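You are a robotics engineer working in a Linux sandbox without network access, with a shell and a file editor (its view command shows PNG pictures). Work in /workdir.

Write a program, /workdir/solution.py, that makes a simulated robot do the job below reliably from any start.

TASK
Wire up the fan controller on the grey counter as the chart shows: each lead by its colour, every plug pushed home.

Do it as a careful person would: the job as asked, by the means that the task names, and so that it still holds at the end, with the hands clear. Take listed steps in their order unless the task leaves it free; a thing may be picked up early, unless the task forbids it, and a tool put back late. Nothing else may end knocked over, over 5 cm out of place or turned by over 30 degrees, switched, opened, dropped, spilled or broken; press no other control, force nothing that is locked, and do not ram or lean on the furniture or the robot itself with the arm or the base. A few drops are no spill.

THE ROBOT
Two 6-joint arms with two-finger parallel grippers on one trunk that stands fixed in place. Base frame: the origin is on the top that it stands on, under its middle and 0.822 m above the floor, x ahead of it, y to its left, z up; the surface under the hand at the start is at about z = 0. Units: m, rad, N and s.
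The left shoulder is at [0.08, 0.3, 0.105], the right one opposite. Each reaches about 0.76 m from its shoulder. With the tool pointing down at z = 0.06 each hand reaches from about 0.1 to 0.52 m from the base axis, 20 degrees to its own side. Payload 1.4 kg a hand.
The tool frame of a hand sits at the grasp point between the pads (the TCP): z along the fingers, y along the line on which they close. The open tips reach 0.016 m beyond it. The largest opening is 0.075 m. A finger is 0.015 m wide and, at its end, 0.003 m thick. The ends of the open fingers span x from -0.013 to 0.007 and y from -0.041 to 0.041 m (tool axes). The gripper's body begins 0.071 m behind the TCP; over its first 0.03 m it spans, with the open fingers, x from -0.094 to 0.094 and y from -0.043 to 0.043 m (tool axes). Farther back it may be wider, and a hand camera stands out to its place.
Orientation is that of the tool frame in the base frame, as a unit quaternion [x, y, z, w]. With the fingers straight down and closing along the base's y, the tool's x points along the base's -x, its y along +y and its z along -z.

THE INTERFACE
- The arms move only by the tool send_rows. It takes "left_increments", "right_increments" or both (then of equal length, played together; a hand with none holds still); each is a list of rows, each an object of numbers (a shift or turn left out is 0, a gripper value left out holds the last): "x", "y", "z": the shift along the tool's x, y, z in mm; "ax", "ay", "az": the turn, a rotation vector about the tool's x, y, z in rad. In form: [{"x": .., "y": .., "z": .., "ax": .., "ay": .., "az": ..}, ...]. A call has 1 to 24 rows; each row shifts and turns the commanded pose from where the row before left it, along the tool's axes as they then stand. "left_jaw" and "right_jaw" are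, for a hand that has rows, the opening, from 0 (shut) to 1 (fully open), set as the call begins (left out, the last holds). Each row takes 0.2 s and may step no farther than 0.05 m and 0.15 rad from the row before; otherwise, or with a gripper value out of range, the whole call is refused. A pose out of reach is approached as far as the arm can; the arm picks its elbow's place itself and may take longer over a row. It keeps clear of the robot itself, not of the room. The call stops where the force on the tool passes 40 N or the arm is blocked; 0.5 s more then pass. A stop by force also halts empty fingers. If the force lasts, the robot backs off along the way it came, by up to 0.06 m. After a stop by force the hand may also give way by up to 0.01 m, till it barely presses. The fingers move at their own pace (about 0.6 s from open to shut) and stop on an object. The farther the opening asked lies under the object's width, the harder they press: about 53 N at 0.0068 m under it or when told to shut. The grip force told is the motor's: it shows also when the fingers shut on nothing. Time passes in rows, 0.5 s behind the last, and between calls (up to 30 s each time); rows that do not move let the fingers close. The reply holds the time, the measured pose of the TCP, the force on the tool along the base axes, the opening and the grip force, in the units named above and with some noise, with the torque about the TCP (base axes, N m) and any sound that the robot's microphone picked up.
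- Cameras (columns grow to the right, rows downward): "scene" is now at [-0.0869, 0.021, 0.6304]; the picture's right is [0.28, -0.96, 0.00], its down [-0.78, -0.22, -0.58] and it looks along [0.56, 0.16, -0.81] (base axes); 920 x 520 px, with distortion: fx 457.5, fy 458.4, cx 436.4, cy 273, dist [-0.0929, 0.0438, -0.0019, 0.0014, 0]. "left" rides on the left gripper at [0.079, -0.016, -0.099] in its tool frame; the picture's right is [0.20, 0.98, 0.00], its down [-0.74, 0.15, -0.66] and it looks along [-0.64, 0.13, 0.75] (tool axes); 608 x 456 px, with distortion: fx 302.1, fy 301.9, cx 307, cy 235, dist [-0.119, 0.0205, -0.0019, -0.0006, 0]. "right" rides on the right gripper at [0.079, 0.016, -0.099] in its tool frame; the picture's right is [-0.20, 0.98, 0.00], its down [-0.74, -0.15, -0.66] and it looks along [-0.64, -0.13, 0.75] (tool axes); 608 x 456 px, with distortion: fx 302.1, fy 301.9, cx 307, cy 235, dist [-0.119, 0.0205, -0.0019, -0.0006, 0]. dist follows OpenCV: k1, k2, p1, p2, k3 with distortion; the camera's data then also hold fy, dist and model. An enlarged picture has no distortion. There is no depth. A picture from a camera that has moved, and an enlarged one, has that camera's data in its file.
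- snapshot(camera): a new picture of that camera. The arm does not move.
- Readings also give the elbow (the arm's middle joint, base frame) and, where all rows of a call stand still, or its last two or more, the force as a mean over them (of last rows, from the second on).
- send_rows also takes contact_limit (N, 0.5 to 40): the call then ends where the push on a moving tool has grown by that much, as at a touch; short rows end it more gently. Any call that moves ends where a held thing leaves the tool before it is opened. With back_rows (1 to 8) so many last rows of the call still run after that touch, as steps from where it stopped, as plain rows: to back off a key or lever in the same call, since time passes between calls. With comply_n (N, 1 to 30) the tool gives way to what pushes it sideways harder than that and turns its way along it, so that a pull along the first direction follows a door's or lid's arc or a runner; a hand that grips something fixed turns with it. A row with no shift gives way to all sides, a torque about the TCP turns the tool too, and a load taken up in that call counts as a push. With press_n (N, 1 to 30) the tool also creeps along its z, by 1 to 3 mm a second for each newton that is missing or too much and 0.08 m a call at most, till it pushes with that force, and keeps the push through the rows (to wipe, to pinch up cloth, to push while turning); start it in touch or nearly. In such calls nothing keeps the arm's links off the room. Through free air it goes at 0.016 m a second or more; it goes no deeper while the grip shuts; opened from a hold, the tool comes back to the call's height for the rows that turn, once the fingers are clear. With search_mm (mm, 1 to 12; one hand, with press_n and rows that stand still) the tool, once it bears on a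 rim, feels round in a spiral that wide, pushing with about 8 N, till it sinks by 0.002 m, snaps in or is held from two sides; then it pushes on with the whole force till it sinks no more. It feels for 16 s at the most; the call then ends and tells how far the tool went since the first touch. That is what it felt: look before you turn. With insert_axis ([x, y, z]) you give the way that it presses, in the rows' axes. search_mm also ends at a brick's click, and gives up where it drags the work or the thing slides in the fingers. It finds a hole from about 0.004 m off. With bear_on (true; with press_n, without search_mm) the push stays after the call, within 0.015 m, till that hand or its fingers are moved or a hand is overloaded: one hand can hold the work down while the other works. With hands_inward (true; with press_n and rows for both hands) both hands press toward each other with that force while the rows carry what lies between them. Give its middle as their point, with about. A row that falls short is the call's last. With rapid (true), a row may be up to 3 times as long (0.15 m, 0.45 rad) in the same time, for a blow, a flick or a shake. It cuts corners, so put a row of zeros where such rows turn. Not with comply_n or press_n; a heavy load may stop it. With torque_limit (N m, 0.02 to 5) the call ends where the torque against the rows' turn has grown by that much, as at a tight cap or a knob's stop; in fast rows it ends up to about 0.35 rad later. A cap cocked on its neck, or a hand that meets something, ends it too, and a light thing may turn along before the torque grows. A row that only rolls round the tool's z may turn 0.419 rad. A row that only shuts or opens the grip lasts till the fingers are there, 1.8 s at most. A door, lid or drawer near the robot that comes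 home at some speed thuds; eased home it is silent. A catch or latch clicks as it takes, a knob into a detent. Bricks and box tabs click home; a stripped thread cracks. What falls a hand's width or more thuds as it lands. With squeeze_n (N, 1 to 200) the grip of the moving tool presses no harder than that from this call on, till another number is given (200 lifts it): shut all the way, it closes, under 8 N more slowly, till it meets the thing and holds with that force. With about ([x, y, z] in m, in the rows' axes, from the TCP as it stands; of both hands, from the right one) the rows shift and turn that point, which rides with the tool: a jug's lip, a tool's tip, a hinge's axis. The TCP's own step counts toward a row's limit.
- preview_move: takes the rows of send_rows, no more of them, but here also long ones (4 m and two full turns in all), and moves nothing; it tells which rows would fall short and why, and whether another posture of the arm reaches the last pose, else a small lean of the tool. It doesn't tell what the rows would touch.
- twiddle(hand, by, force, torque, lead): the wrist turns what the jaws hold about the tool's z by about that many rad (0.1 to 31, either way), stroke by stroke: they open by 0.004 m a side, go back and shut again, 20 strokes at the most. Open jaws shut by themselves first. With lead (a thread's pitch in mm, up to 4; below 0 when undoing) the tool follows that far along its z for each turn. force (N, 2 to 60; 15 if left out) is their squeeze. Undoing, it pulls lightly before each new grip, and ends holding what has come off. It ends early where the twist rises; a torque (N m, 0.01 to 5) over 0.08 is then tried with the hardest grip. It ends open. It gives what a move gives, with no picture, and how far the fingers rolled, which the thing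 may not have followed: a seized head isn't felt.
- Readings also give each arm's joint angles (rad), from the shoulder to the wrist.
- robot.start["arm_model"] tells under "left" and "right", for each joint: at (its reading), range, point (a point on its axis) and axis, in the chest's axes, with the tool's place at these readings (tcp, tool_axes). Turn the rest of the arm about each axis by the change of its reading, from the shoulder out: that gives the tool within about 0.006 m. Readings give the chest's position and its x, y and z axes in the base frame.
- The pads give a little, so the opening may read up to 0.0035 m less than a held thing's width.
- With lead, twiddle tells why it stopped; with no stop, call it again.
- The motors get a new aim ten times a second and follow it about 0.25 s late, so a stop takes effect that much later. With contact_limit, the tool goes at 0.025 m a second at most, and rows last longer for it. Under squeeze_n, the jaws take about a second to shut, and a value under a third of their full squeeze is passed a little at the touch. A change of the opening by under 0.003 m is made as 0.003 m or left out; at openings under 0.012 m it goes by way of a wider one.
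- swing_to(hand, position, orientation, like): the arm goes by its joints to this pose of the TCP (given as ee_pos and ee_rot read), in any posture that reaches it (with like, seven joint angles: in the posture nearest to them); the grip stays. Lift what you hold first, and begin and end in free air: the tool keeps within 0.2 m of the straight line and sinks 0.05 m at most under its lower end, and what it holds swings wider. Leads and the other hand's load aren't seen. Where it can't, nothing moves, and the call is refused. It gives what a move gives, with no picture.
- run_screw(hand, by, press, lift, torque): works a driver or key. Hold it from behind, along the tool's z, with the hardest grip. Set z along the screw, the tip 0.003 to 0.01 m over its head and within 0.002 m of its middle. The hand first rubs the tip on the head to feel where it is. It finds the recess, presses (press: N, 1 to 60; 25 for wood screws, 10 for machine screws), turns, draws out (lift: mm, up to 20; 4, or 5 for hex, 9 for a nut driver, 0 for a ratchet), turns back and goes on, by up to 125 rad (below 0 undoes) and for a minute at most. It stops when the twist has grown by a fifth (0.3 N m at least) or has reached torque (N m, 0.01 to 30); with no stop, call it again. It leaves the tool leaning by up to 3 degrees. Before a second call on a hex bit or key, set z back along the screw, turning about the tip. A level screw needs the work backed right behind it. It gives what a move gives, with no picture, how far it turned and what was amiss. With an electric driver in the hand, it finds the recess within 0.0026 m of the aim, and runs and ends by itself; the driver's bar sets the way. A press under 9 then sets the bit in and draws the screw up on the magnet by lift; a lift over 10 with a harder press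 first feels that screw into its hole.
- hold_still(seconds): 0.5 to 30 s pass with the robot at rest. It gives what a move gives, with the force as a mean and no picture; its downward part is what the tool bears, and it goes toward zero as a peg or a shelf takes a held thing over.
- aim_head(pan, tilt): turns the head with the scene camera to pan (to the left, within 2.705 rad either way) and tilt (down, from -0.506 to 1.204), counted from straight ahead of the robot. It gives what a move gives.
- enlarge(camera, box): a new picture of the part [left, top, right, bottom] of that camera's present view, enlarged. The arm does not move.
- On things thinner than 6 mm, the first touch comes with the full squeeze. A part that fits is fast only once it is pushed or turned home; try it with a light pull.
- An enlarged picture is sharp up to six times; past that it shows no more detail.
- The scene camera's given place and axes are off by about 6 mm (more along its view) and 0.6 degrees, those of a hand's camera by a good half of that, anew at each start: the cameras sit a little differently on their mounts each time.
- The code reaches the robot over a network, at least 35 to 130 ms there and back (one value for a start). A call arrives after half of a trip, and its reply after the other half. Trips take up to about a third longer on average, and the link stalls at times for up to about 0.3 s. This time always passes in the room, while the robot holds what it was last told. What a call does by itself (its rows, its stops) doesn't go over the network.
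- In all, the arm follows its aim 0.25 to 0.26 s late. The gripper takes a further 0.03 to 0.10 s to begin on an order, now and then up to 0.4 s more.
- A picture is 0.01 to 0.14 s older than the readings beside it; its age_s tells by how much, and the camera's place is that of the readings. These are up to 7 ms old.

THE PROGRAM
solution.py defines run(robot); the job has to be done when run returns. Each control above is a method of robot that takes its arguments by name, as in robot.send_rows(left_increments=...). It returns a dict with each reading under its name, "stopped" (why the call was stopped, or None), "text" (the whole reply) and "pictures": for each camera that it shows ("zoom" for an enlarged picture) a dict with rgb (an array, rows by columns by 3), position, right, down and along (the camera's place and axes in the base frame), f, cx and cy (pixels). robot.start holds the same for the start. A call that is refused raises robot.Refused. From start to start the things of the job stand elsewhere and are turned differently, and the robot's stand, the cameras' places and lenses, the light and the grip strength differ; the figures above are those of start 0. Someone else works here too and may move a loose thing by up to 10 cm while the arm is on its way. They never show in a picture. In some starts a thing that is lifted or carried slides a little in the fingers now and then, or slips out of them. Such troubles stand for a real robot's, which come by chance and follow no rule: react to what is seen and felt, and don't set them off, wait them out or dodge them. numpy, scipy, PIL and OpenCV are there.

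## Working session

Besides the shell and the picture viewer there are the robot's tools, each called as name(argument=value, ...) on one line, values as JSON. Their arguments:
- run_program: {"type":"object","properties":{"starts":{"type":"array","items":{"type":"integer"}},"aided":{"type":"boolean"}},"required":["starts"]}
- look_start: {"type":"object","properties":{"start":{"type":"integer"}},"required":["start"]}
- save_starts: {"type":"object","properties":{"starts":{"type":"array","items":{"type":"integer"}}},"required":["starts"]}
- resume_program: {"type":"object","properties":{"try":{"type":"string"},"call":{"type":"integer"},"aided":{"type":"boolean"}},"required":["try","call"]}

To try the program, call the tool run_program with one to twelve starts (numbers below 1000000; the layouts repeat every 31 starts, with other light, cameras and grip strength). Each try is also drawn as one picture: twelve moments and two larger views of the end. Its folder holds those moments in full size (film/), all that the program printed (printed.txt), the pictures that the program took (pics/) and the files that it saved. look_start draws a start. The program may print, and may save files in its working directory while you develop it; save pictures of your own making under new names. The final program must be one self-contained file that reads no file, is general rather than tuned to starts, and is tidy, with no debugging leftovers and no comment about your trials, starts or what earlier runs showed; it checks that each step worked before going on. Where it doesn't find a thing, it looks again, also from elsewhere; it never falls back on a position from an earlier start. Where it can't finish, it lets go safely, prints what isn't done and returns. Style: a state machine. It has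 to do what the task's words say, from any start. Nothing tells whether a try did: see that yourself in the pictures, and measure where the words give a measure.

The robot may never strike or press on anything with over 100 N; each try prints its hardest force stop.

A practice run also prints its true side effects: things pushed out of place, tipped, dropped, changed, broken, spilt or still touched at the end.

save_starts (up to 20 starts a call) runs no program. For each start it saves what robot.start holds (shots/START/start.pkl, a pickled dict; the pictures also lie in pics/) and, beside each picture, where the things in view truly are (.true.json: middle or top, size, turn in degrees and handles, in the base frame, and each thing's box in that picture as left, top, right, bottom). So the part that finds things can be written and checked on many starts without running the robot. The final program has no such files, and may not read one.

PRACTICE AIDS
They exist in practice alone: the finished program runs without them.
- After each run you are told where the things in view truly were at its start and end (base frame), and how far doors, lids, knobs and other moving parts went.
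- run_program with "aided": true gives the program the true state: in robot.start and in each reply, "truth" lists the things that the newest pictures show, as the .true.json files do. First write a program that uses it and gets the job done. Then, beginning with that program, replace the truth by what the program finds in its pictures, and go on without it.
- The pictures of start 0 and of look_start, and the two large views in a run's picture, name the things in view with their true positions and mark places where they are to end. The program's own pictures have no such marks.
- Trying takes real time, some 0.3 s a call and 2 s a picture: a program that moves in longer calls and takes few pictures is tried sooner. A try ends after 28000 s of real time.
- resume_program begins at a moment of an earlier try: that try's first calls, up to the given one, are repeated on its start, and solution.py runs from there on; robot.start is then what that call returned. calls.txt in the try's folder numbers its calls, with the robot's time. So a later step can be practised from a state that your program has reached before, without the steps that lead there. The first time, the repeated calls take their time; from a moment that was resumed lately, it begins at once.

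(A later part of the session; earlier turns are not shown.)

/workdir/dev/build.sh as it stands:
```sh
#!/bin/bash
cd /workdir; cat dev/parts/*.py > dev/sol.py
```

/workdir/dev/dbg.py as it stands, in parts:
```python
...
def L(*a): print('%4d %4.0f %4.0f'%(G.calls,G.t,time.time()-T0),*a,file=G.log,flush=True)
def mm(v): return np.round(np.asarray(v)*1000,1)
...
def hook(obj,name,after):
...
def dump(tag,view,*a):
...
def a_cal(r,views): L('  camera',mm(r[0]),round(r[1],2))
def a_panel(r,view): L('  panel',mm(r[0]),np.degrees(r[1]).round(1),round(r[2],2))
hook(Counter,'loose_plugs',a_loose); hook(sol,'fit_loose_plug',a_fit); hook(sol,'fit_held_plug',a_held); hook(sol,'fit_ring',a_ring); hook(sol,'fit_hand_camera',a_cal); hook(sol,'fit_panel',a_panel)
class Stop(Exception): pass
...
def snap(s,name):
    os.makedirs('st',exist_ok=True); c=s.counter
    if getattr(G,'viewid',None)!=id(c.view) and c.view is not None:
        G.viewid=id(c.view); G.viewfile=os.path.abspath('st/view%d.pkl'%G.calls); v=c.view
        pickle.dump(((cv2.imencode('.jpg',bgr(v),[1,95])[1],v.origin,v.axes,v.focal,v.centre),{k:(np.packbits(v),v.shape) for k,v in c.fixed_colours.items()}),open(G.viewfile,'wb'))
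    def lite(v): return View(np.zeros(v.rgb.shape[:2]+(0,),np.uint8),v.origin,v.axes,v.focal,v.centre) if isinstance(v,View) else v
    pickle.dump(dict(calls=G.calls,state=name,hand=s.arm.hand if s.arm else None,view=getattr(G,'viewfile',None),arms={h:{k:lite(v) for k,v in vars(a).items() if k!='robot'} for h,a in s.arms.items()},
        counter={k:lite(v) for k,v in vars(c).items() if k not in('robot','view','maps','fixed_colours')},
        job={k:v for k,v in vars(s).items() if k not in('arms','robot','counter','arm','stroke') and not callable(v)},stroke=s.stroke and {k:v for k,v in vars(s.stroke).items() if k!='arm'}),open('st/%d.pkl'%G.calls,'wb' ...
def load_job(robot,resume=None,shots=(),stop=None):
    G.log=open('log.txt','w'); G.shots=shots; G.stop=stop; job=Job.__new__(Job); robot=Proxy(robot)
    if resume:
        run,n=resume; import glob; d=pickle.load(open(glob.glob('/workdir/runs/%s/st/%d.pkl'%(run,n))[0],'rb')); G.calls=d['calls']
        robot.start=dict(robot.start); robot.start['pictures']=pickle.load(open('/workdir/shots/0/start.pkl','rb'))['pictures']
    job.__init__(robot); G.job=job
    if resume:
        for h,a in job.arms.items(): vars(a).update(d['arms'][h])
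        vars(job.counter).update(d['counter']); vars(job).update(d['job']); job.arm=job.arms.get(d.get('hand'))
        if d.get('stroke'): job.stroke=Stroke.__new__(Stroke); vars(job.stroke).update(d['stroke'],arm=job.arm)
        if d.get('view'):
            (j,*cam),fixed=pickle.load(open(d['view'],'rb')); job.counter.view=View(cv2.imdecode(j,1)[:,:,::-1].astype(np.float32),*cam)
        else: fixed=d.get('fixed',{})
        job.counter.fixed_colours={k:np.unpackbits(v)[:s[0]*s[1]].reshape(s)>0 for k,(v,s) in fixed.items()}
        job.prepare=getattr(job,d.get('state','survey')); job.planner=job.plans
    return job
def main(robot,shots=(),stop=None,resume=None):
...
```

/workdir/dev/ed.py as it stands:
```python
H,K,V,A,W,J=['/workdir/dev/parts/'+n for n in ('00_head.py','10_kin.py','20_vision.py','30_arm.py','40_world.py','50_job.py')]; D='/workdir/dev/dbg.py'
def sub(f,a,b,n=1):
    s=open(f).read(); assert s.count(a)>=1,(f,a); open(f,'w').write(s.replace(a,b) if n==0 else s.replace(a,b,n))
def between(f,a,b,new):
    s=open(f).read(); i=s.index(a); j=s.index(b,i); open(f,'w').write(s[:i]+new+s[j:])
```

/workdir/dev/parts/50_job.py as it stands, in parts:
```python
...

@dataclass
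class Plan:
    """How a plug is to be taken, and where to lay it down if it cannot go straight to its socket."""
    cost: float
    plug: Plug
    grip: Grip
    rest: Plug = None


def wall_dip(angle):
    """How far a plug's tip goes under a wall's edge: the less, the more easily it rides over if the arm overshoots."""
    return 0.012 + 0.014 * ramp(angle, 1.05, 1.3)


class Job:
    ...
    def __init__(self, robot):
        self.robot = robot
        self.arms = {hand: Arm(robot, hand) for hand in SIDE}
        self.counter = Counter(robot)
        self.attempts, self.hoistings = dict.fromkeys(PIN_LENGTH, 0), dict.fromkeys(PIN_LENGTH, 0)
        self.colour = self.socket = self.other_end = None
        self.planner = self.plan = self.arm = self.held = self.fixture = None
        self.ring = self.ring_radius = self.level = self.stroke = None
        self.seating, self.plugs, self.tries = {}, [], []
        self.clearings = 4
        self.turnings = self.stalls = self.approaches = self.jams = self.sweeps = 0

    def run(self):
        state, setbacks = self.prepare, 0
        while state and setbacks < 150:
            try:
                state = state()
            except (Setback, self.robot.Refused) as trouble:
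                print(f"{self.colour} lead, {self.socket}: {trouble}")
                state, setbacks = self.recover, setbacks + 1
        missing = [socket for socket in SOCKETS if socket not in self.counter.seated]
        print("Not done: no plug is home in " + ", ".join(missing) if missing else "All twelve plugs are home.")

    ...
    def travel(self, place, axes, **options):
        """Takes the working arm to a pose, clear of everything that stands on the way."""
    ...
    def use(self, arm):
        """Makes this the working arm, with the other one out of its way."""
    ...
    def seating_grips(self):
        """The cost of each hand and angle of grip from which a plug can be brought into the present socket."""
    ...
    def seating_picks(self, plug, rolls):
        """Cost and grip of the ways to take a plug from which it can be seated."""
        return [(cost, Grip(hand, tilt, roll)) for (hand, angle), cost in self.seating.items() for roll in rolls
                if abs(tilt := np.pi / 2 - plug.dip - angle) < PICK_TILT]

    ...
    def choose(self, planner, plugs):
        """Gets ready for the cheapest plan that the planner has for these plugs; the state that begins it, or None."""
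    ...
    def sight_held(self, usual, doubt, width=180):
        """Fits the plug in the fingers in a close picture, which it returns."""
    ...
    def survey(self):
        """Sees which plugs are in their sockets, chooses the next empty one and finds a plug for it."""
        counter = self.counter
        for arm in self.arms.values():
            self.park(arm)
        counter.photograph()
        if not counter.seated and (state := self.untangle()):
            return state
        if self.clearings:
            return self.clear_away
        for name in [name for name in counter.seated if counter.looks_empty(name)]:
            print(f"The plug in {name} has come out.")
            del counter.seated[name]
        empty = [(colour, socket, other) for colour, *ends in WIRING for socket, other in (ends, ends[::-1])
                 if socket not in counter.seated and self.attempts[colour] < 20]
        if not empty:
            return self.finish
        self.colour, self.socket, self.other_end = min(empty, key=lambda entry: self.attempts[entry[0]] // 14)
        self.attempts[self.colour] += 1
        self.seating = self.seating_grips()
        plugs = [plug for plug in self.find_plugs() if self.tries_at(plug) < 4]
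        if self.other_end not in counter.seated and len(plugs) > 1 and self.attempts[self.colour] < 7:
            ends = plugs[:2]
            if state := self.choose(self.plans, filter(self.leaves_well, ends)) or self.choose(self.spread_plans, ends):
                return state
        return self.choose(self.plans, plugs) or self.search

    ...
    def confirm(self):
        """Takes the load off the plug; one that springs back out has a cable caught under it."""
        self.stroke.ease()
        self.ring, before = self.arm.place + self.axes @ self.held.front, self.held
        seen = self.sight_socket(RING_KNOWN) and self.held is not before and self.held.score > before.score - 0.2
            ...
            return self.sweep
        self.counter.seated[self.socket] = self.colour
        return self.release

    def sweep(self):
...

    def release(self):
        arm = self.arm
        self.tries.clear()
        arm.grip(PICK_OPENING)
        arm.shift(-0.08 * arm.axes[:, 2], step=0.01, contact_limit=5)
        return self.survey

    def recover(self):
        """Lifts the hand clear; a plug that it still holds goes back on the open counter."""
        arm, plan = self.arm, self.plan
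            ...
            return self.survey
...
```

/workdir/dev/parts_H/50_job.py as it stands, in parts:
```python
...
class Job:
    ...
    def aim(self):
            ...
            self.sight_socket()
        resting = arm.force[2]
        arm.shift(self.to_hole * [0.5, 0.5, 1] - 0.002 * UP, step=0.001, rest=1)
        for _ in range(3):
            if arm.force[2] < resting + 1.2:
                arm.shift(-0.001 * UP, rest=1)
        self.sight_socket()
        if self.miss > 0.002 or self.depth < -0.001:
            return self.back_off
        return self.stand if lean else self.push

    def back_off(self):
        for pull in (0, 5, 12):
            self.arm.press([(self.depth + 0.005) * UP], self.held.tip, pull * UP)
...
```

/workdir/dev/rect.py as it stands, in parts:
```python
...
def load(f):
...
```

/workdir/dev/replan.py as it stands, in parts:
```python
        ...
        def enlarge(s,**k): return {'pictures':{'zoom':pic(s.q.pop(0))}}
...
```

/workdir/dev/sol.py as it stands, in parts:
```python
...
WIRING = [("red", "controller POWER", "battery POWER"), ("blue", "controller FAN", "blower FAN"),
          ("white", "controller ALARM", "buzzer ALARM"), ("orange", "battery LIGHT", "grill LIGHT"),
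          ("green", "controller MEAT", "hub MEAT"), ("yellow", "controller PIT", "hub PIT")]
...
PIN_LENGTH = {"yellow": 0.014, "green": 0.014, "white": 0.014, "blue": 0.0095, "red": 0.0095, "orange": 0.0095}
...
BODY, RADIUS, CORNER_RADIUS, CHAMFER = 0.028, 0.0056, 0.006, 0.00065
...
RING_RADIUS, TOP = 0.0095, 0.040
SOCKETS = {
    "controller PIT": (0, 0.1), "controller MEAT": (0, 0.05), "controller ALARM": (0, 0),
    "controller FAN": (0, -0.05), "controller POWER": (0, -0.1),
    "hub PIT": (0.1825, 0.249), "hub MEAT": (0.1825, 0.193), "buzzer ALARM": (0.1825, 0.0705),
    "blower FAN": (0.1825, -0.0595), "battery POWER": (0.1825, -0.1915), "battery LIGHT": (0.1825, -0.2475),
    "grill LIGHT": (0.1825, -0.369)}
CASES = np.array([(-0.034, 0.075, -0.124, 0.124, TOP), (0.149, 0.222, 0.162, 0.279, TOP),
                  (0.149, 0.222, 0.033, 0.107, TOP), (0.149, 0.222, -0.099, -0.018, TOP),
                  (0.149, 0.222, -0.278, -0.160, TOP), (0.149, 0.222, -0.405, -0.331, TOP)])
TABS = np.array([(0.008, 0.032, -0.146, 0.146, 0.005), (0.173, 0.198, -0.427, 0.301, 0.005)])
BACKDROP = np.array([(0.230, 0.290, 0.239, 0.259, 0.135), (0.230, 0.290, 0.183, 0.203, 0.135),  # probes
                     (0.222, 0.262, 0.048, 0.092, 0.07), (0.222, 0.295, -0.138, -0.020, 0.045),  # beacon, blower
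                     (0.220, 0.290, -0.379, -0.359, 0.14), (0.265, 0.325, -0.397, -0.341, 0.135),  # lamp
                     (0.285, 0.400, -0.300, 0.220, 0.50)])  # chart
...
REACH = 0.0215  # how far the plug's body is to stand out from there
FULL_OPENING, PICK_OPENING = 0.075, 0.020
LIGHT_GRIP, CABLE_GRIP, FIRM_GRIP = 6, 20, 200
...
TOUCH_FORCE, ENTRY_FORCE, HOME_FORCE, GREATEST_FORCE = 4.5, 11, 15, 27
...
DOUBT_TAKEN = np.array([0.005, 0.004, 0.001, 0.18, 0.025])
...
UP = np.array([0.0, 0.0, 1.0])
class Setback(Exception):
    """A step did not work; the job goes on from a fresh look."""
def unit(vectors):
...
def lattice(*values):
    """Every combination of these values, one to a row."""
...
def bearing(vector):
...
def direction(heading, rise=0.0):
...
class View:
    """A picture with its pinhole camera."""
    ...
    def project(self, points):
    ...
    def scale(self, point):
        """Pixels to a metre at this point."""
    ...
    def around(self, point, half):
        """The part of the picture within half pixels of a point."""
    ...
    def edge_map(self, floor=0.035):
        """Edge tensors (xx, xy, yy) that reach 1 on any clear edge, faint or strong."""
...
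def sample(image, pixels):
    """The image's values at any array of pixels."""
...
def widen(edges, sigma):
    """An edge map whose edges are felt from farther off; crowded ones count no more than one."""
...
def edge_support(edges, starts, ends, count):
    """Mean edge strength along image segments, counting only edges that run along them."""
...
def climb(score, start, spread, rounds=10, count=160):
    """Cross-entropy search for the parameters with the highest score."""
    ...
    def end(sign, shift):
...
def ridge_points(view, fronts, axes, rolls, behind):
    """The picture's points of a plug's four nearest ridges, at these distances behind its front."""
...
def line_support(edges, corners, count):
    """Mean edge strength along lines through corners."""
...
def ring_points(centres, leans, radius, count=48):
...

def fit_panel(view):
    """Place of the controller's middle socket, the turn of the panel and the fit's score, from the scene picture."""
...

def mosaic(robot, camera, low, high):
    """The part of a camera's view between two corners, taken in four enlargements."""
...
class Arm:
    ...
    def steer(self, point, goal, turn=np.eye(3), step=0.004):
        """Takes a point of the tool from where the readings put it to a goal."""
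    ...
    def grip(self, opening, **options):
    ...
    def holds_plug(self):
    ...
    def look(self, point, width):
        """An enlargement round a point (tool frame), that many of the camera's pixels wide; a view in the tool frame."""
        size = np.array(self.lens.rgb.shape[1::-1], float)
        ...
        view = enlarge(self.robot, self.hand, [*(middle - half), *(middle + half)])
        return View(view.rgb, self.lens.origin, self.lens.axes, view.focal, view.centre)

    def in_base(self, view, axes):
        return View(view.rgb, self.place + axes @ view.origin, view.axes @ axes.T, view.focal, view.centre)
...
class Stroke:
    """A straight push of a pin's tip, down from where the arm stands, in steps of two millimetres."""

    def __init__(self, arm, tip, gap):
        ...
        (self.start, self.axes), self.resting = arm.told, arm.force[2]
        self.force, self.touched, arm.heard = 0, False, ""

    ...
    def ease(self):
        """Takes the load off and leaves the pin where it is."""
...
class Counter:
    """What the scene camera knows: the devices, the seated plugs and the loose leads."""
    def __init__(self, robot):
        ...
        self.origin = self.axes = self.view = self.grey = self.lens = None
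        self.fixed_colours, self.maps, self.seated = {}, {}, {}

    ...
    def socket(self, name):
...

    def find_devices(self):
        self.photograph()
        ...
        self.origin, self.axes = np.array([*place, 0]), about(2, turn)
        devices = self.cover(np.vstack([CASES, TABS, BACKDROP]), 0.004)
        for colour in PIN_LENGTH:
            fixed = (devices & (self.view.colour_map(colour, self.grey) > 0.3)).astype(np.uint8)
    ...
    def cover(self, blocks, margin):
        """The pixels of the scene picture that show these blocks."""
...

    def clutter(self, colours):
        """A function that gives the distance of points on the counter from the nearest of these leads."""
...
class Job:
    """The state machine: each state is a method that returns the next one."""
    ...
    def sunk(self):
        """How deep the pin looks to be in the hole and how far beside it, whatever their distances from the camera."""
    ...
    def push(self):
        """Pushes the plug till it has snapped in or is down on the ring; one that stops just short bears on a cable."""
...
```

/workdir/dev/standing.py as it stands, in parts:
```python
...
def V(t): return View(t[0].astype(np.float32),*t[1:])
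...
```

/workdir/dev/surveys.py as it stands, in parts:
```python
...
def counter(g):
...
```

View /workdir/view/m0.png

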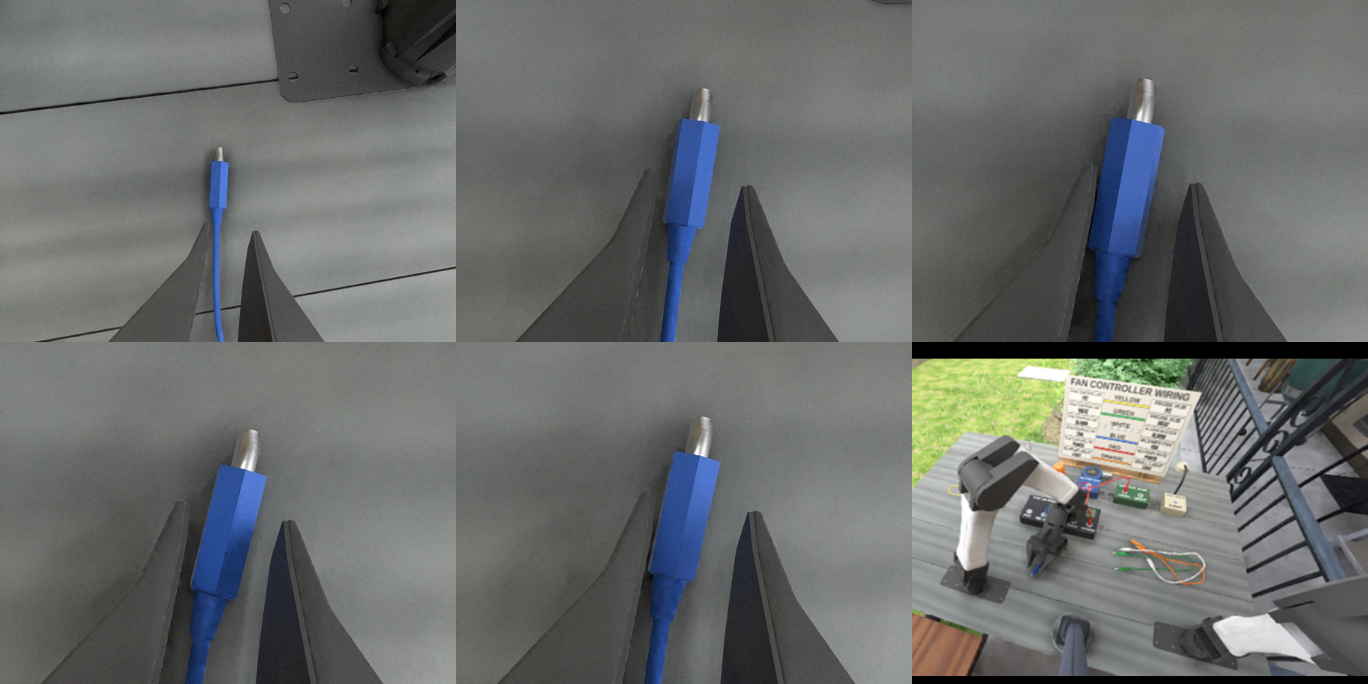

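```bash
cd /workdir; python - <<'EOF'
import sys
sys.path.insert(0,'dev')
from ed import *
# ---- vision
sub(V,'''def fit_panel(view):''','''def find_hole(view, guess, reach):
    """The middle of the dark hole in a bright ring within reach of guess, and how much brighter the ring is."""
    middles = guess + lattice(*[np.arange(-reach, reach, 0.00025)] * 2, [0])
    holes, rings = (sample(view.rgb.min(axis=2), view.project(ring_points(middles, 0 * middles[:, :2], radius, 16)))
                    for radius in (0.0015, 0.005))
    contrast = rings.min(axis=1) / (holes.mean(axis=1) + 10)
    return np.average(middles, axis=0, weights=np.maximum(contrast - 0.9 * contrast.max(), 1e-9)), contrast.max()


def fit_standing_plug(view, edges, hole, low, high):
    """Height between low and high of a plug's front over its socket, the fit's score and how plain that front is."""
    wide = widen(edges, 2.5)

    def outline(trials, edges):
        axes = unit(np.column_stack([trials[:, 1:3], -np.ones(len(trials))]))
        front, back = ridge_points(view, hole - trials[:, :1] * axes, axes, trials[:, 3], (0, BODY))
        return line_support(edges, front, 6), edge_support(edges, front, back, 10).mean(axis=1), line_support(edges, back, 6)

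    def score(trials, edges):
        return (np.average(outline(trials, edges), axis=0, weights=(2, 3, 1)) - trials[:, 1:3] ** 2 @ [6, 2]
                - 200 * abs(trials[:, 0] - np.clip(trials[:, 0], low, high)))

    spread = np.array([(high - low) / 3, 0.03, 0.03, 0.3])
    pose, _ = climb(lambda t: score(t, wide), [(low + high) / 2, 0, 0, 0.25], spread, 6, 80)
    pose, value = climb(lambda t: score(t, edges), pose, spread / 3, 6, 80)
    return pose[0], value, outline(pose[None], edges)[0][0]


def stands_high(view, hole, grey):
    """Whether the plug in a socket plainly stands off the ring, with no cable across its foot."""
    edges = view.edge_map(0.015)
    front = direction(bearing(view.origin - hole) + np.linspace(-0.7, 0.7, 9))
    rim = line_support(widen(edges, 1.5), view.project(hole + RING_RADIUS * front)[None], 3)[0]
    face = sample(view.rgb / grey, view.project(hole + np.linspace(0.0055, 0.008, 4)[:, None, None] * front[2:-2]))
    if rim < 0.4 or np.percentile(face.min(axis=2) / face.max(axis=2), 10) < 0.75:
        return False
    (_, home, _), (_, high, plain) = (fit_standing_plug(view, edges, hole, *span) for span in ((-0.001, 0.001), (0.002, 0.007)))
    return high > home + 0.1 and plain > 0.45


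def fit_panel(view):''')
# ---- arm
sub(A,'''def mosaic(robot''','''def close_up(robot, camera, lens, point, width):
    """An enlargement round a point, that many of the camera's pixels wide."""
    size = np.array(lens.rgb.shape[1::-1], float)
    half = size * min(width / size[0], 1) / 2
    middle = np.clip(lens.project(point), half, size - half)
    return enlarge(robot, camera, [*(middle - half), *(middle + half)])


def mosaic(robot''')
between(A,'''        """An enlargement round a point (tool frame), that many''','''        return View(view.rgb, self.lens.origin, self.lens.axes, view.focal, view.centre)

    def in_base''','''        """A close-up of a point, both in the tool frame."""
        view = close_up(self.robot, self.hand, self.lens, point, width)
''')
# ---- world
sub(W,'''self.fixed_colours, self.maps, self.seated = {}, {}, {}''','''self.fixed_colours, self.maps, self.holes, self.seated = {}, {}, {}, {}''')
sub(W,'''        devices = self.cover(np.vstack([CASES, TABS, BACKDROP]), 0.004)
''','''        self.holes = {name: find_hole(self.socket_view(name), self.socket(name), 0.01)[0] for name in SOCKETS}
        devices = self.cover(np.vstack([CASES, TABS, BACKDROP]), 0.004)
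''')
sub(W,'''    def find_devices(self):''','''    def socket_view(self, name):
        """A sharp picture of a socket and of what stands in it."""
        middle = self.socket(name) + 0.01 * UP
        view = close_up(self.robot, "scene", self.lens, middle, 150)
        return view.around(middle, int(0.03 * view.scale(middle)))

    def find_devices(self):''')
sub(W,'''    def clutter(self, colours):''','''    def looks_raised(self, name):
        """Whether a seated plug has been drawn partly out."""
        return stands_high(self.socket_view(name), self.holes[name], self.grey)

    def clutter(self, colours):''')
# ---- job
sub(J,'''def wall_dip(angle):''','''@dataclass
class Seating:
    """How a hand stood as it let go of a plug that was home, and what it knew then."""
    arm: Arm
    place: np.ndarray
    axes: np.ndarray
    plan: Plan
    held: Held
    ring: np.ndarray
    level: np.ndarray


def wall_dip(angle):''')
sub(J,'''        self.seating, self.plugs, self.tries = {}, [], []
''','''        self.grips, self.plugs, self.tries = {}, [], []
        self.seatings, self.raised, self.reseatings = {}, [], dict.fromkeys(SOCKETS, 0)
''')
sub(J,'self.seating.items()','self.grips.items()')
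sub(J,'self.seating = self.seating_grips()','self.grips = self.seating_grips()')
sub(J,'''if socket not in self.counter.seated]
        print("Not''','''if socket not in self.counter.seated or socket in self.raised]
        print("Not''')
between(J,'''        empty = [(colour, socket, other) for colour''','''        if not empty:''','''        self.raised = [name for name in counter.seated if counter.looks_raised(name)]
        ends = [(colour, socket, other) for colour, *pair in WIRING for socket, other in (pair, pair[::-1])]
        for self.colour, self.socket, self.other_end in ends:
            if self.socket in self.raised and self.reseatings[self.socket] < 3:
                return self.reseat
        empty = [end for end in ends if end[1] not in counter.seated and self.attempts[end[0]] < 20]
''')
sub(J,'''            ends = plugs[:2]
            if state := self.choose(self.plans, filter(self.leaves_well, ends)) or self.choose(self.spread_plans, ends):
''','''            pair = plugs[:2]
            if state := self.choose(self.plans, filter(self.leaves_well, pair)) or self.choose(self.spread_plans, pair):
''')
sub(J,'''        self.counter.seated[self.socket] = self.colour
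        return self.release
''','''        return self.release
''')
sub(J,'''    def release(self):
        arm = self.arm
        self.tries.clear()
''','''    def release(self):
        """Lets go of a plug that is home."""
        arm = self.arm
        self.counter.seated[self.socket] = self.colour
        self.seatings[self.socket] = Seating(arm, arm.place, self.stroke.axes, self.plan, self.held, self.ring, self.level)
        self.tries.clear()
''')
sub(J,'''    def recover(self):''','''    def reseat(self):
        """Takes hold of a plug that has been drawn partly out, just as the hand let go of it, to push it home again."""
        print(f"The plug in {self.socket} stands high.")
        was = self.seatings[self.socket]
        arm, self.plan, self.held = was.arm, was.plan, None
        self.reseatings[self.socket] += 1
        self.use(arm)
        self.travel(was.place - 0.06 * was.axes[:, 2], was.axes, opening=WIDE_OPENING)
        for back in (0.035, 0.015, 0, 0):
            if not arm.steer(np.zeros(3), was.place + 0.003 * UP - back * was.axes[:, 2]):
                raise Setback("the fingers do not get down round the plug")
        arm.grip(0, squeeze_n=FIRM_GRIP)
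        self.held, self.ring, self.ring_radius, self.level = was.held, was.ring, RING_RADIUS, was.level
        self.sight_held(was.held.pose, DOUBT_TAKEN)
        del self.counter.seated[self.socket]
        self.turnings = self.stalls = self.approaches = self.jams = self.sweeps = 0
        self.stroke = Stroke(arm, self.held.tip, 0.001, PIN_LENGTH[self.colour])
        return self.push

    def recover(self):''')
sub(H,'FULL_OPENING, PICK_OPENING = 0.075, 0.020','FULL_OPENING, WIDE_OPENING, PICK_OPENING = 0.075, 0.028, 0.020')
between(A,'''    """A straight push of a pin's tip''','''        self.force, self.touched, arm.heard''','''    """A straight push of a pin's tip in steps of two millimetres, from a start that the arm may already be under."""

    def __init__(self, arm, tip, gap, under=0.0):
        self.arm, self.tip, self.travel = arm, tip, under + gap - 0.001
        self.start, self.axes, self.resting = arm.told[0] + under * UP, arm.told[1], arm.force[2]
''')
EOF
sh dev/build.sh; python -c "
import sys; sys.path.insert(0,'dev'); import sol"; grep -n "recover" dev/parts/50_job.py
```

```text
69:                state, setbacks = self.recover, setbacks + 1
839:    def recover(self):
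```

```bash
cd /workdir; python - <<'EOF'
import sys
sys.path.insert(0,'dev')
from ed import *
sub(J,'''    ring: np.ndarray
    level: np.ndarray
''','''    sighting: tuple
''')
sub(J,'''        self.seatings[self.socket] = Seating(arm, arm.place, self.stroke.axes, self.plan, self.held, self.ring, self.level)
''','''        self.seatings[self.socket] = Seating(arm, arm.place, self.stroke.axes, self.plan, self.held,
                                             (self.ring, self.ring_radius, self.level))
''')
between(J,'''        for back in (0.035, 0.015, 0, 0):''','''        self.turnings = self.stalls = self.approaches = self.jams = self.sweeps = 0
        self.stroke = Stroke(arm, self.held.tip, 0.001''','''        resting = arm.force[2]
        for back in (0.045, 0.033, 0.022, 0.011, 0, 0):
            arm.steer(np.zeros(3), was.place + 0.003 * UP - back * was.axes[:, 2])
            if arm.force[2] - resting > ENTRY_FORCE:
                raise Setback("the fingers do not get down round the plug")
        arm.grip(0, squeeze_n=FIRM_GRIP)
        if not arm.holds_plug():
            raise Setback("the fingers missed the plug")
        del self.counter.seated[self.socket]
        self.held, (self.ring, self.ring_radius, self.level) = was.held, was.sighting
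        self.sight_held(was.held.pose, DOUBT_TAKEN)
''')
sub(D,"job={k:v for k,v in vars(s).items() if k not in('arms','robot','counter','arm','stroke') and not callable(v)}","seatings={n:replace(x,arm=x.arm.hand) for n,x in s.seatings.items()},job={k:v for k,v in vars(s).items() if k not in('arms','robot','counter','arm','stroke','seatings') and not callable(v)}")
sub(D,"        if d.get('stroke'):","        job.seatings={n:replace(x,arm=job.arms[x.arm]) for n,x in d.get('seatings',{}).items()}\n        if d.get('stroke'):")
sub(D,"counter={k:lite(v) for k,v in vars(c).items()","counter={k:(View(np.zeros(v.rgb.shape[:2]+(0,),np.uint8),v.origin,v.axes,v.focal,v.centre) if isinstance(v,View) else v) for k,v in vars(c).items()")
sub(D,"def a_panel(r,view)","""def a_high(r,view,hole,grey):
    c=G.job.counter; name=min(c.holes,key=lambda n:norm(c.holes[n]-hole)); os.makedirs('stand',exist_ok=True); label=name in G.left_high
    pickle.dump((name,label,r,np.clip(view.rgb,0,255).astype(np.uint8),view.origin,view.axes,view.focal,view.centre,hole,grey),open('stand/%04d.pkl'%G.calls,'wb'))
    if r or label: L('  high',name,'label',label,'seen',r)
G.left_high={}
hook(sol,'stands_high',a_high)
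def a_panel(r,view)""")
EOF
sh dev/build.sh
cat > dev/raise.py <<'EOF'
import sys; sys.path.insert(0,'/workdir/dev')
import dbg,sol,random
from sol import *
G=dbg.G; done=set(); push=Job.push; looks=Counter.looks_raised
def short_push(s):
    if s.socket not in done:
        done.add(s.socket)
        if random.random()<(0.45 if s.colour=='white' else 0.22) and not s.stroke.snapped and 0.004<s.sunk[0]<PIN_LENGTH[s.colour]-0.003:
            s.stroke.ease(); G.left_high[s.socket]=min(len(s.counter.seated)+random.choice((1,2,2,3,12)),12); dbg.L('  left high',s.socket,dbg.mm(s.sunk),G.left_high[s.socket]); return s.release
    G.left_high.pop(s.socket,None)
    return push(s)
def raised(c,name):
    r=looks(c,name)
    if name in G.left_high:
        if len(c.seated)>=G.left_high[name]: G.left_high[name]=0
        return G.left_high[name]==0
    return r
Job.push=short_push; Counter.looks_raised=raised
def run(robot): dbg.main(robot,shots=('release','reseat'),stop=lambda j,n:sum(j.attempts.values())>=45 and n=='survey')
EOF
cp dev/raise.py solution.py; python -c "import solution"; python - <<'EOF'
import sys,time; sys.path.insert(0,'/workdir/dev')
from standing import *
# smoke test on upsampled cut-outs
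origin,axes,out=pickle.load(open('/tmp/cut/073_start228.pkl','rb')); c=Counter(None); c.origin,c.axes=origin,axes
def up(t,k=2.65):
    v=V(t); return View(cv2.resize(v.rgb,None,fx=k,fy=k,interpolation=cv2.INTER_CUBIC),v.origin,v.axes,v.focal*k,(v.centre+0.5)*k-0.5)
t=time.time()
for n in SOCKETS:
    h,s=find_hole(up(out[0][2][n]),c.socket(n),0.01); print(n,np.round((h-c.socket(n))*1000,1),round(s,2),stands_high(up(out[-1][2][n]),h,out[-1][1]))
print(time.time()-t)
EOF
```

```text
controller PIT [ 0.5 -0.6 -0. ] 2.68 False
controller MEAT [ 0.6 -0.2 -0. ] 2.59 False
controller ALARM [ 0.6  0.2 -0. ] 2.43 False
controller FAN [0.8 0.7 0. ] 2.52 True
controller POWER [0.9 1.  0. ] 2.61 False
hub PIT [-2.8 -3.  -0. ] 2.15 False
hub MEAT [-2.7 -2.4 -0. ] 2.31 False
buzzer ALARM [-2.5 -0.8  0. ] 2.01 False
blower FAN [-2.4  0.7  0. ] 3.95 False
battery POWER [-2.3  2.5  0. ] 4.2 False
battery LIGHT [-2.2  2.8  0. ] 4.34 False
grill LIGHT [-2.2  4.3  0. ] 5.93 False
0.557842493057251
```

```bash
cd /workdir && ls && cat solution.py && cat dev/build.sh && wc -l dev/sol.py dev/parts/*.py && free -m
```

```text
dev
pics
runs
shots
solution.py
start0
view
import sys; sys.path.insert(0,'/workdir/dev')
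import dbg,sol,random
from sol import *
G=dbg.G; done=set(); push=Job.push; looks=Counter.looks_raised
def short_push(s):
    if s.socket not in done:
        done.add(s.socket)
        if random.random()<(0.45 if s.colour=='white' else 0.22) and not s.stroke.snapped and 0.004<s.sunk[0]<PIN_LENGTH[s.colour]-0.003:
            s.stroke.ease(); G.left_high[s.socket]=min(len(s.counter.seated)+random.choice((1,2,2,3,12)),12); dbg.L('  left high',s.socket,dbg.mm(s.sunk),G.left_high[s.socket]); return s.release
    G.left_high.pop(s.socket,None)
    return push(s)
def raised(c,name):
    r=looks(c,name)
    if name in G.left_high:
        if len(c.seated)>=G.left_high[name]: G.left_high[name]=0
        return G.left_high[name]==0
    return r
Job.push=short_push; Counter.looks_raised=raised
def run(robot): dbg.main(robot,shots=('release','reseat'),stop=lambda j,n:sum(j.attempts.values())>=45 and n=='survey')
#!/bin/bash
cd /workdir; cat dev/parts/*.py > dev/sol.py
  2063 dev/sol.py
   120 dev/parts/00_head.py
   102 dev/parts/10_kin.py
   506 dev/parts/20_vision.py
   227 dev/parts/30_arm.py
   241 dev/parts/40_world.py
   867 dev/parts/50_job.py
  4126 total
               total        used        free      shared  buff/cache   available
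Mem:            3984         433        3062          13         784        3551
Swap:              0           0           0
```

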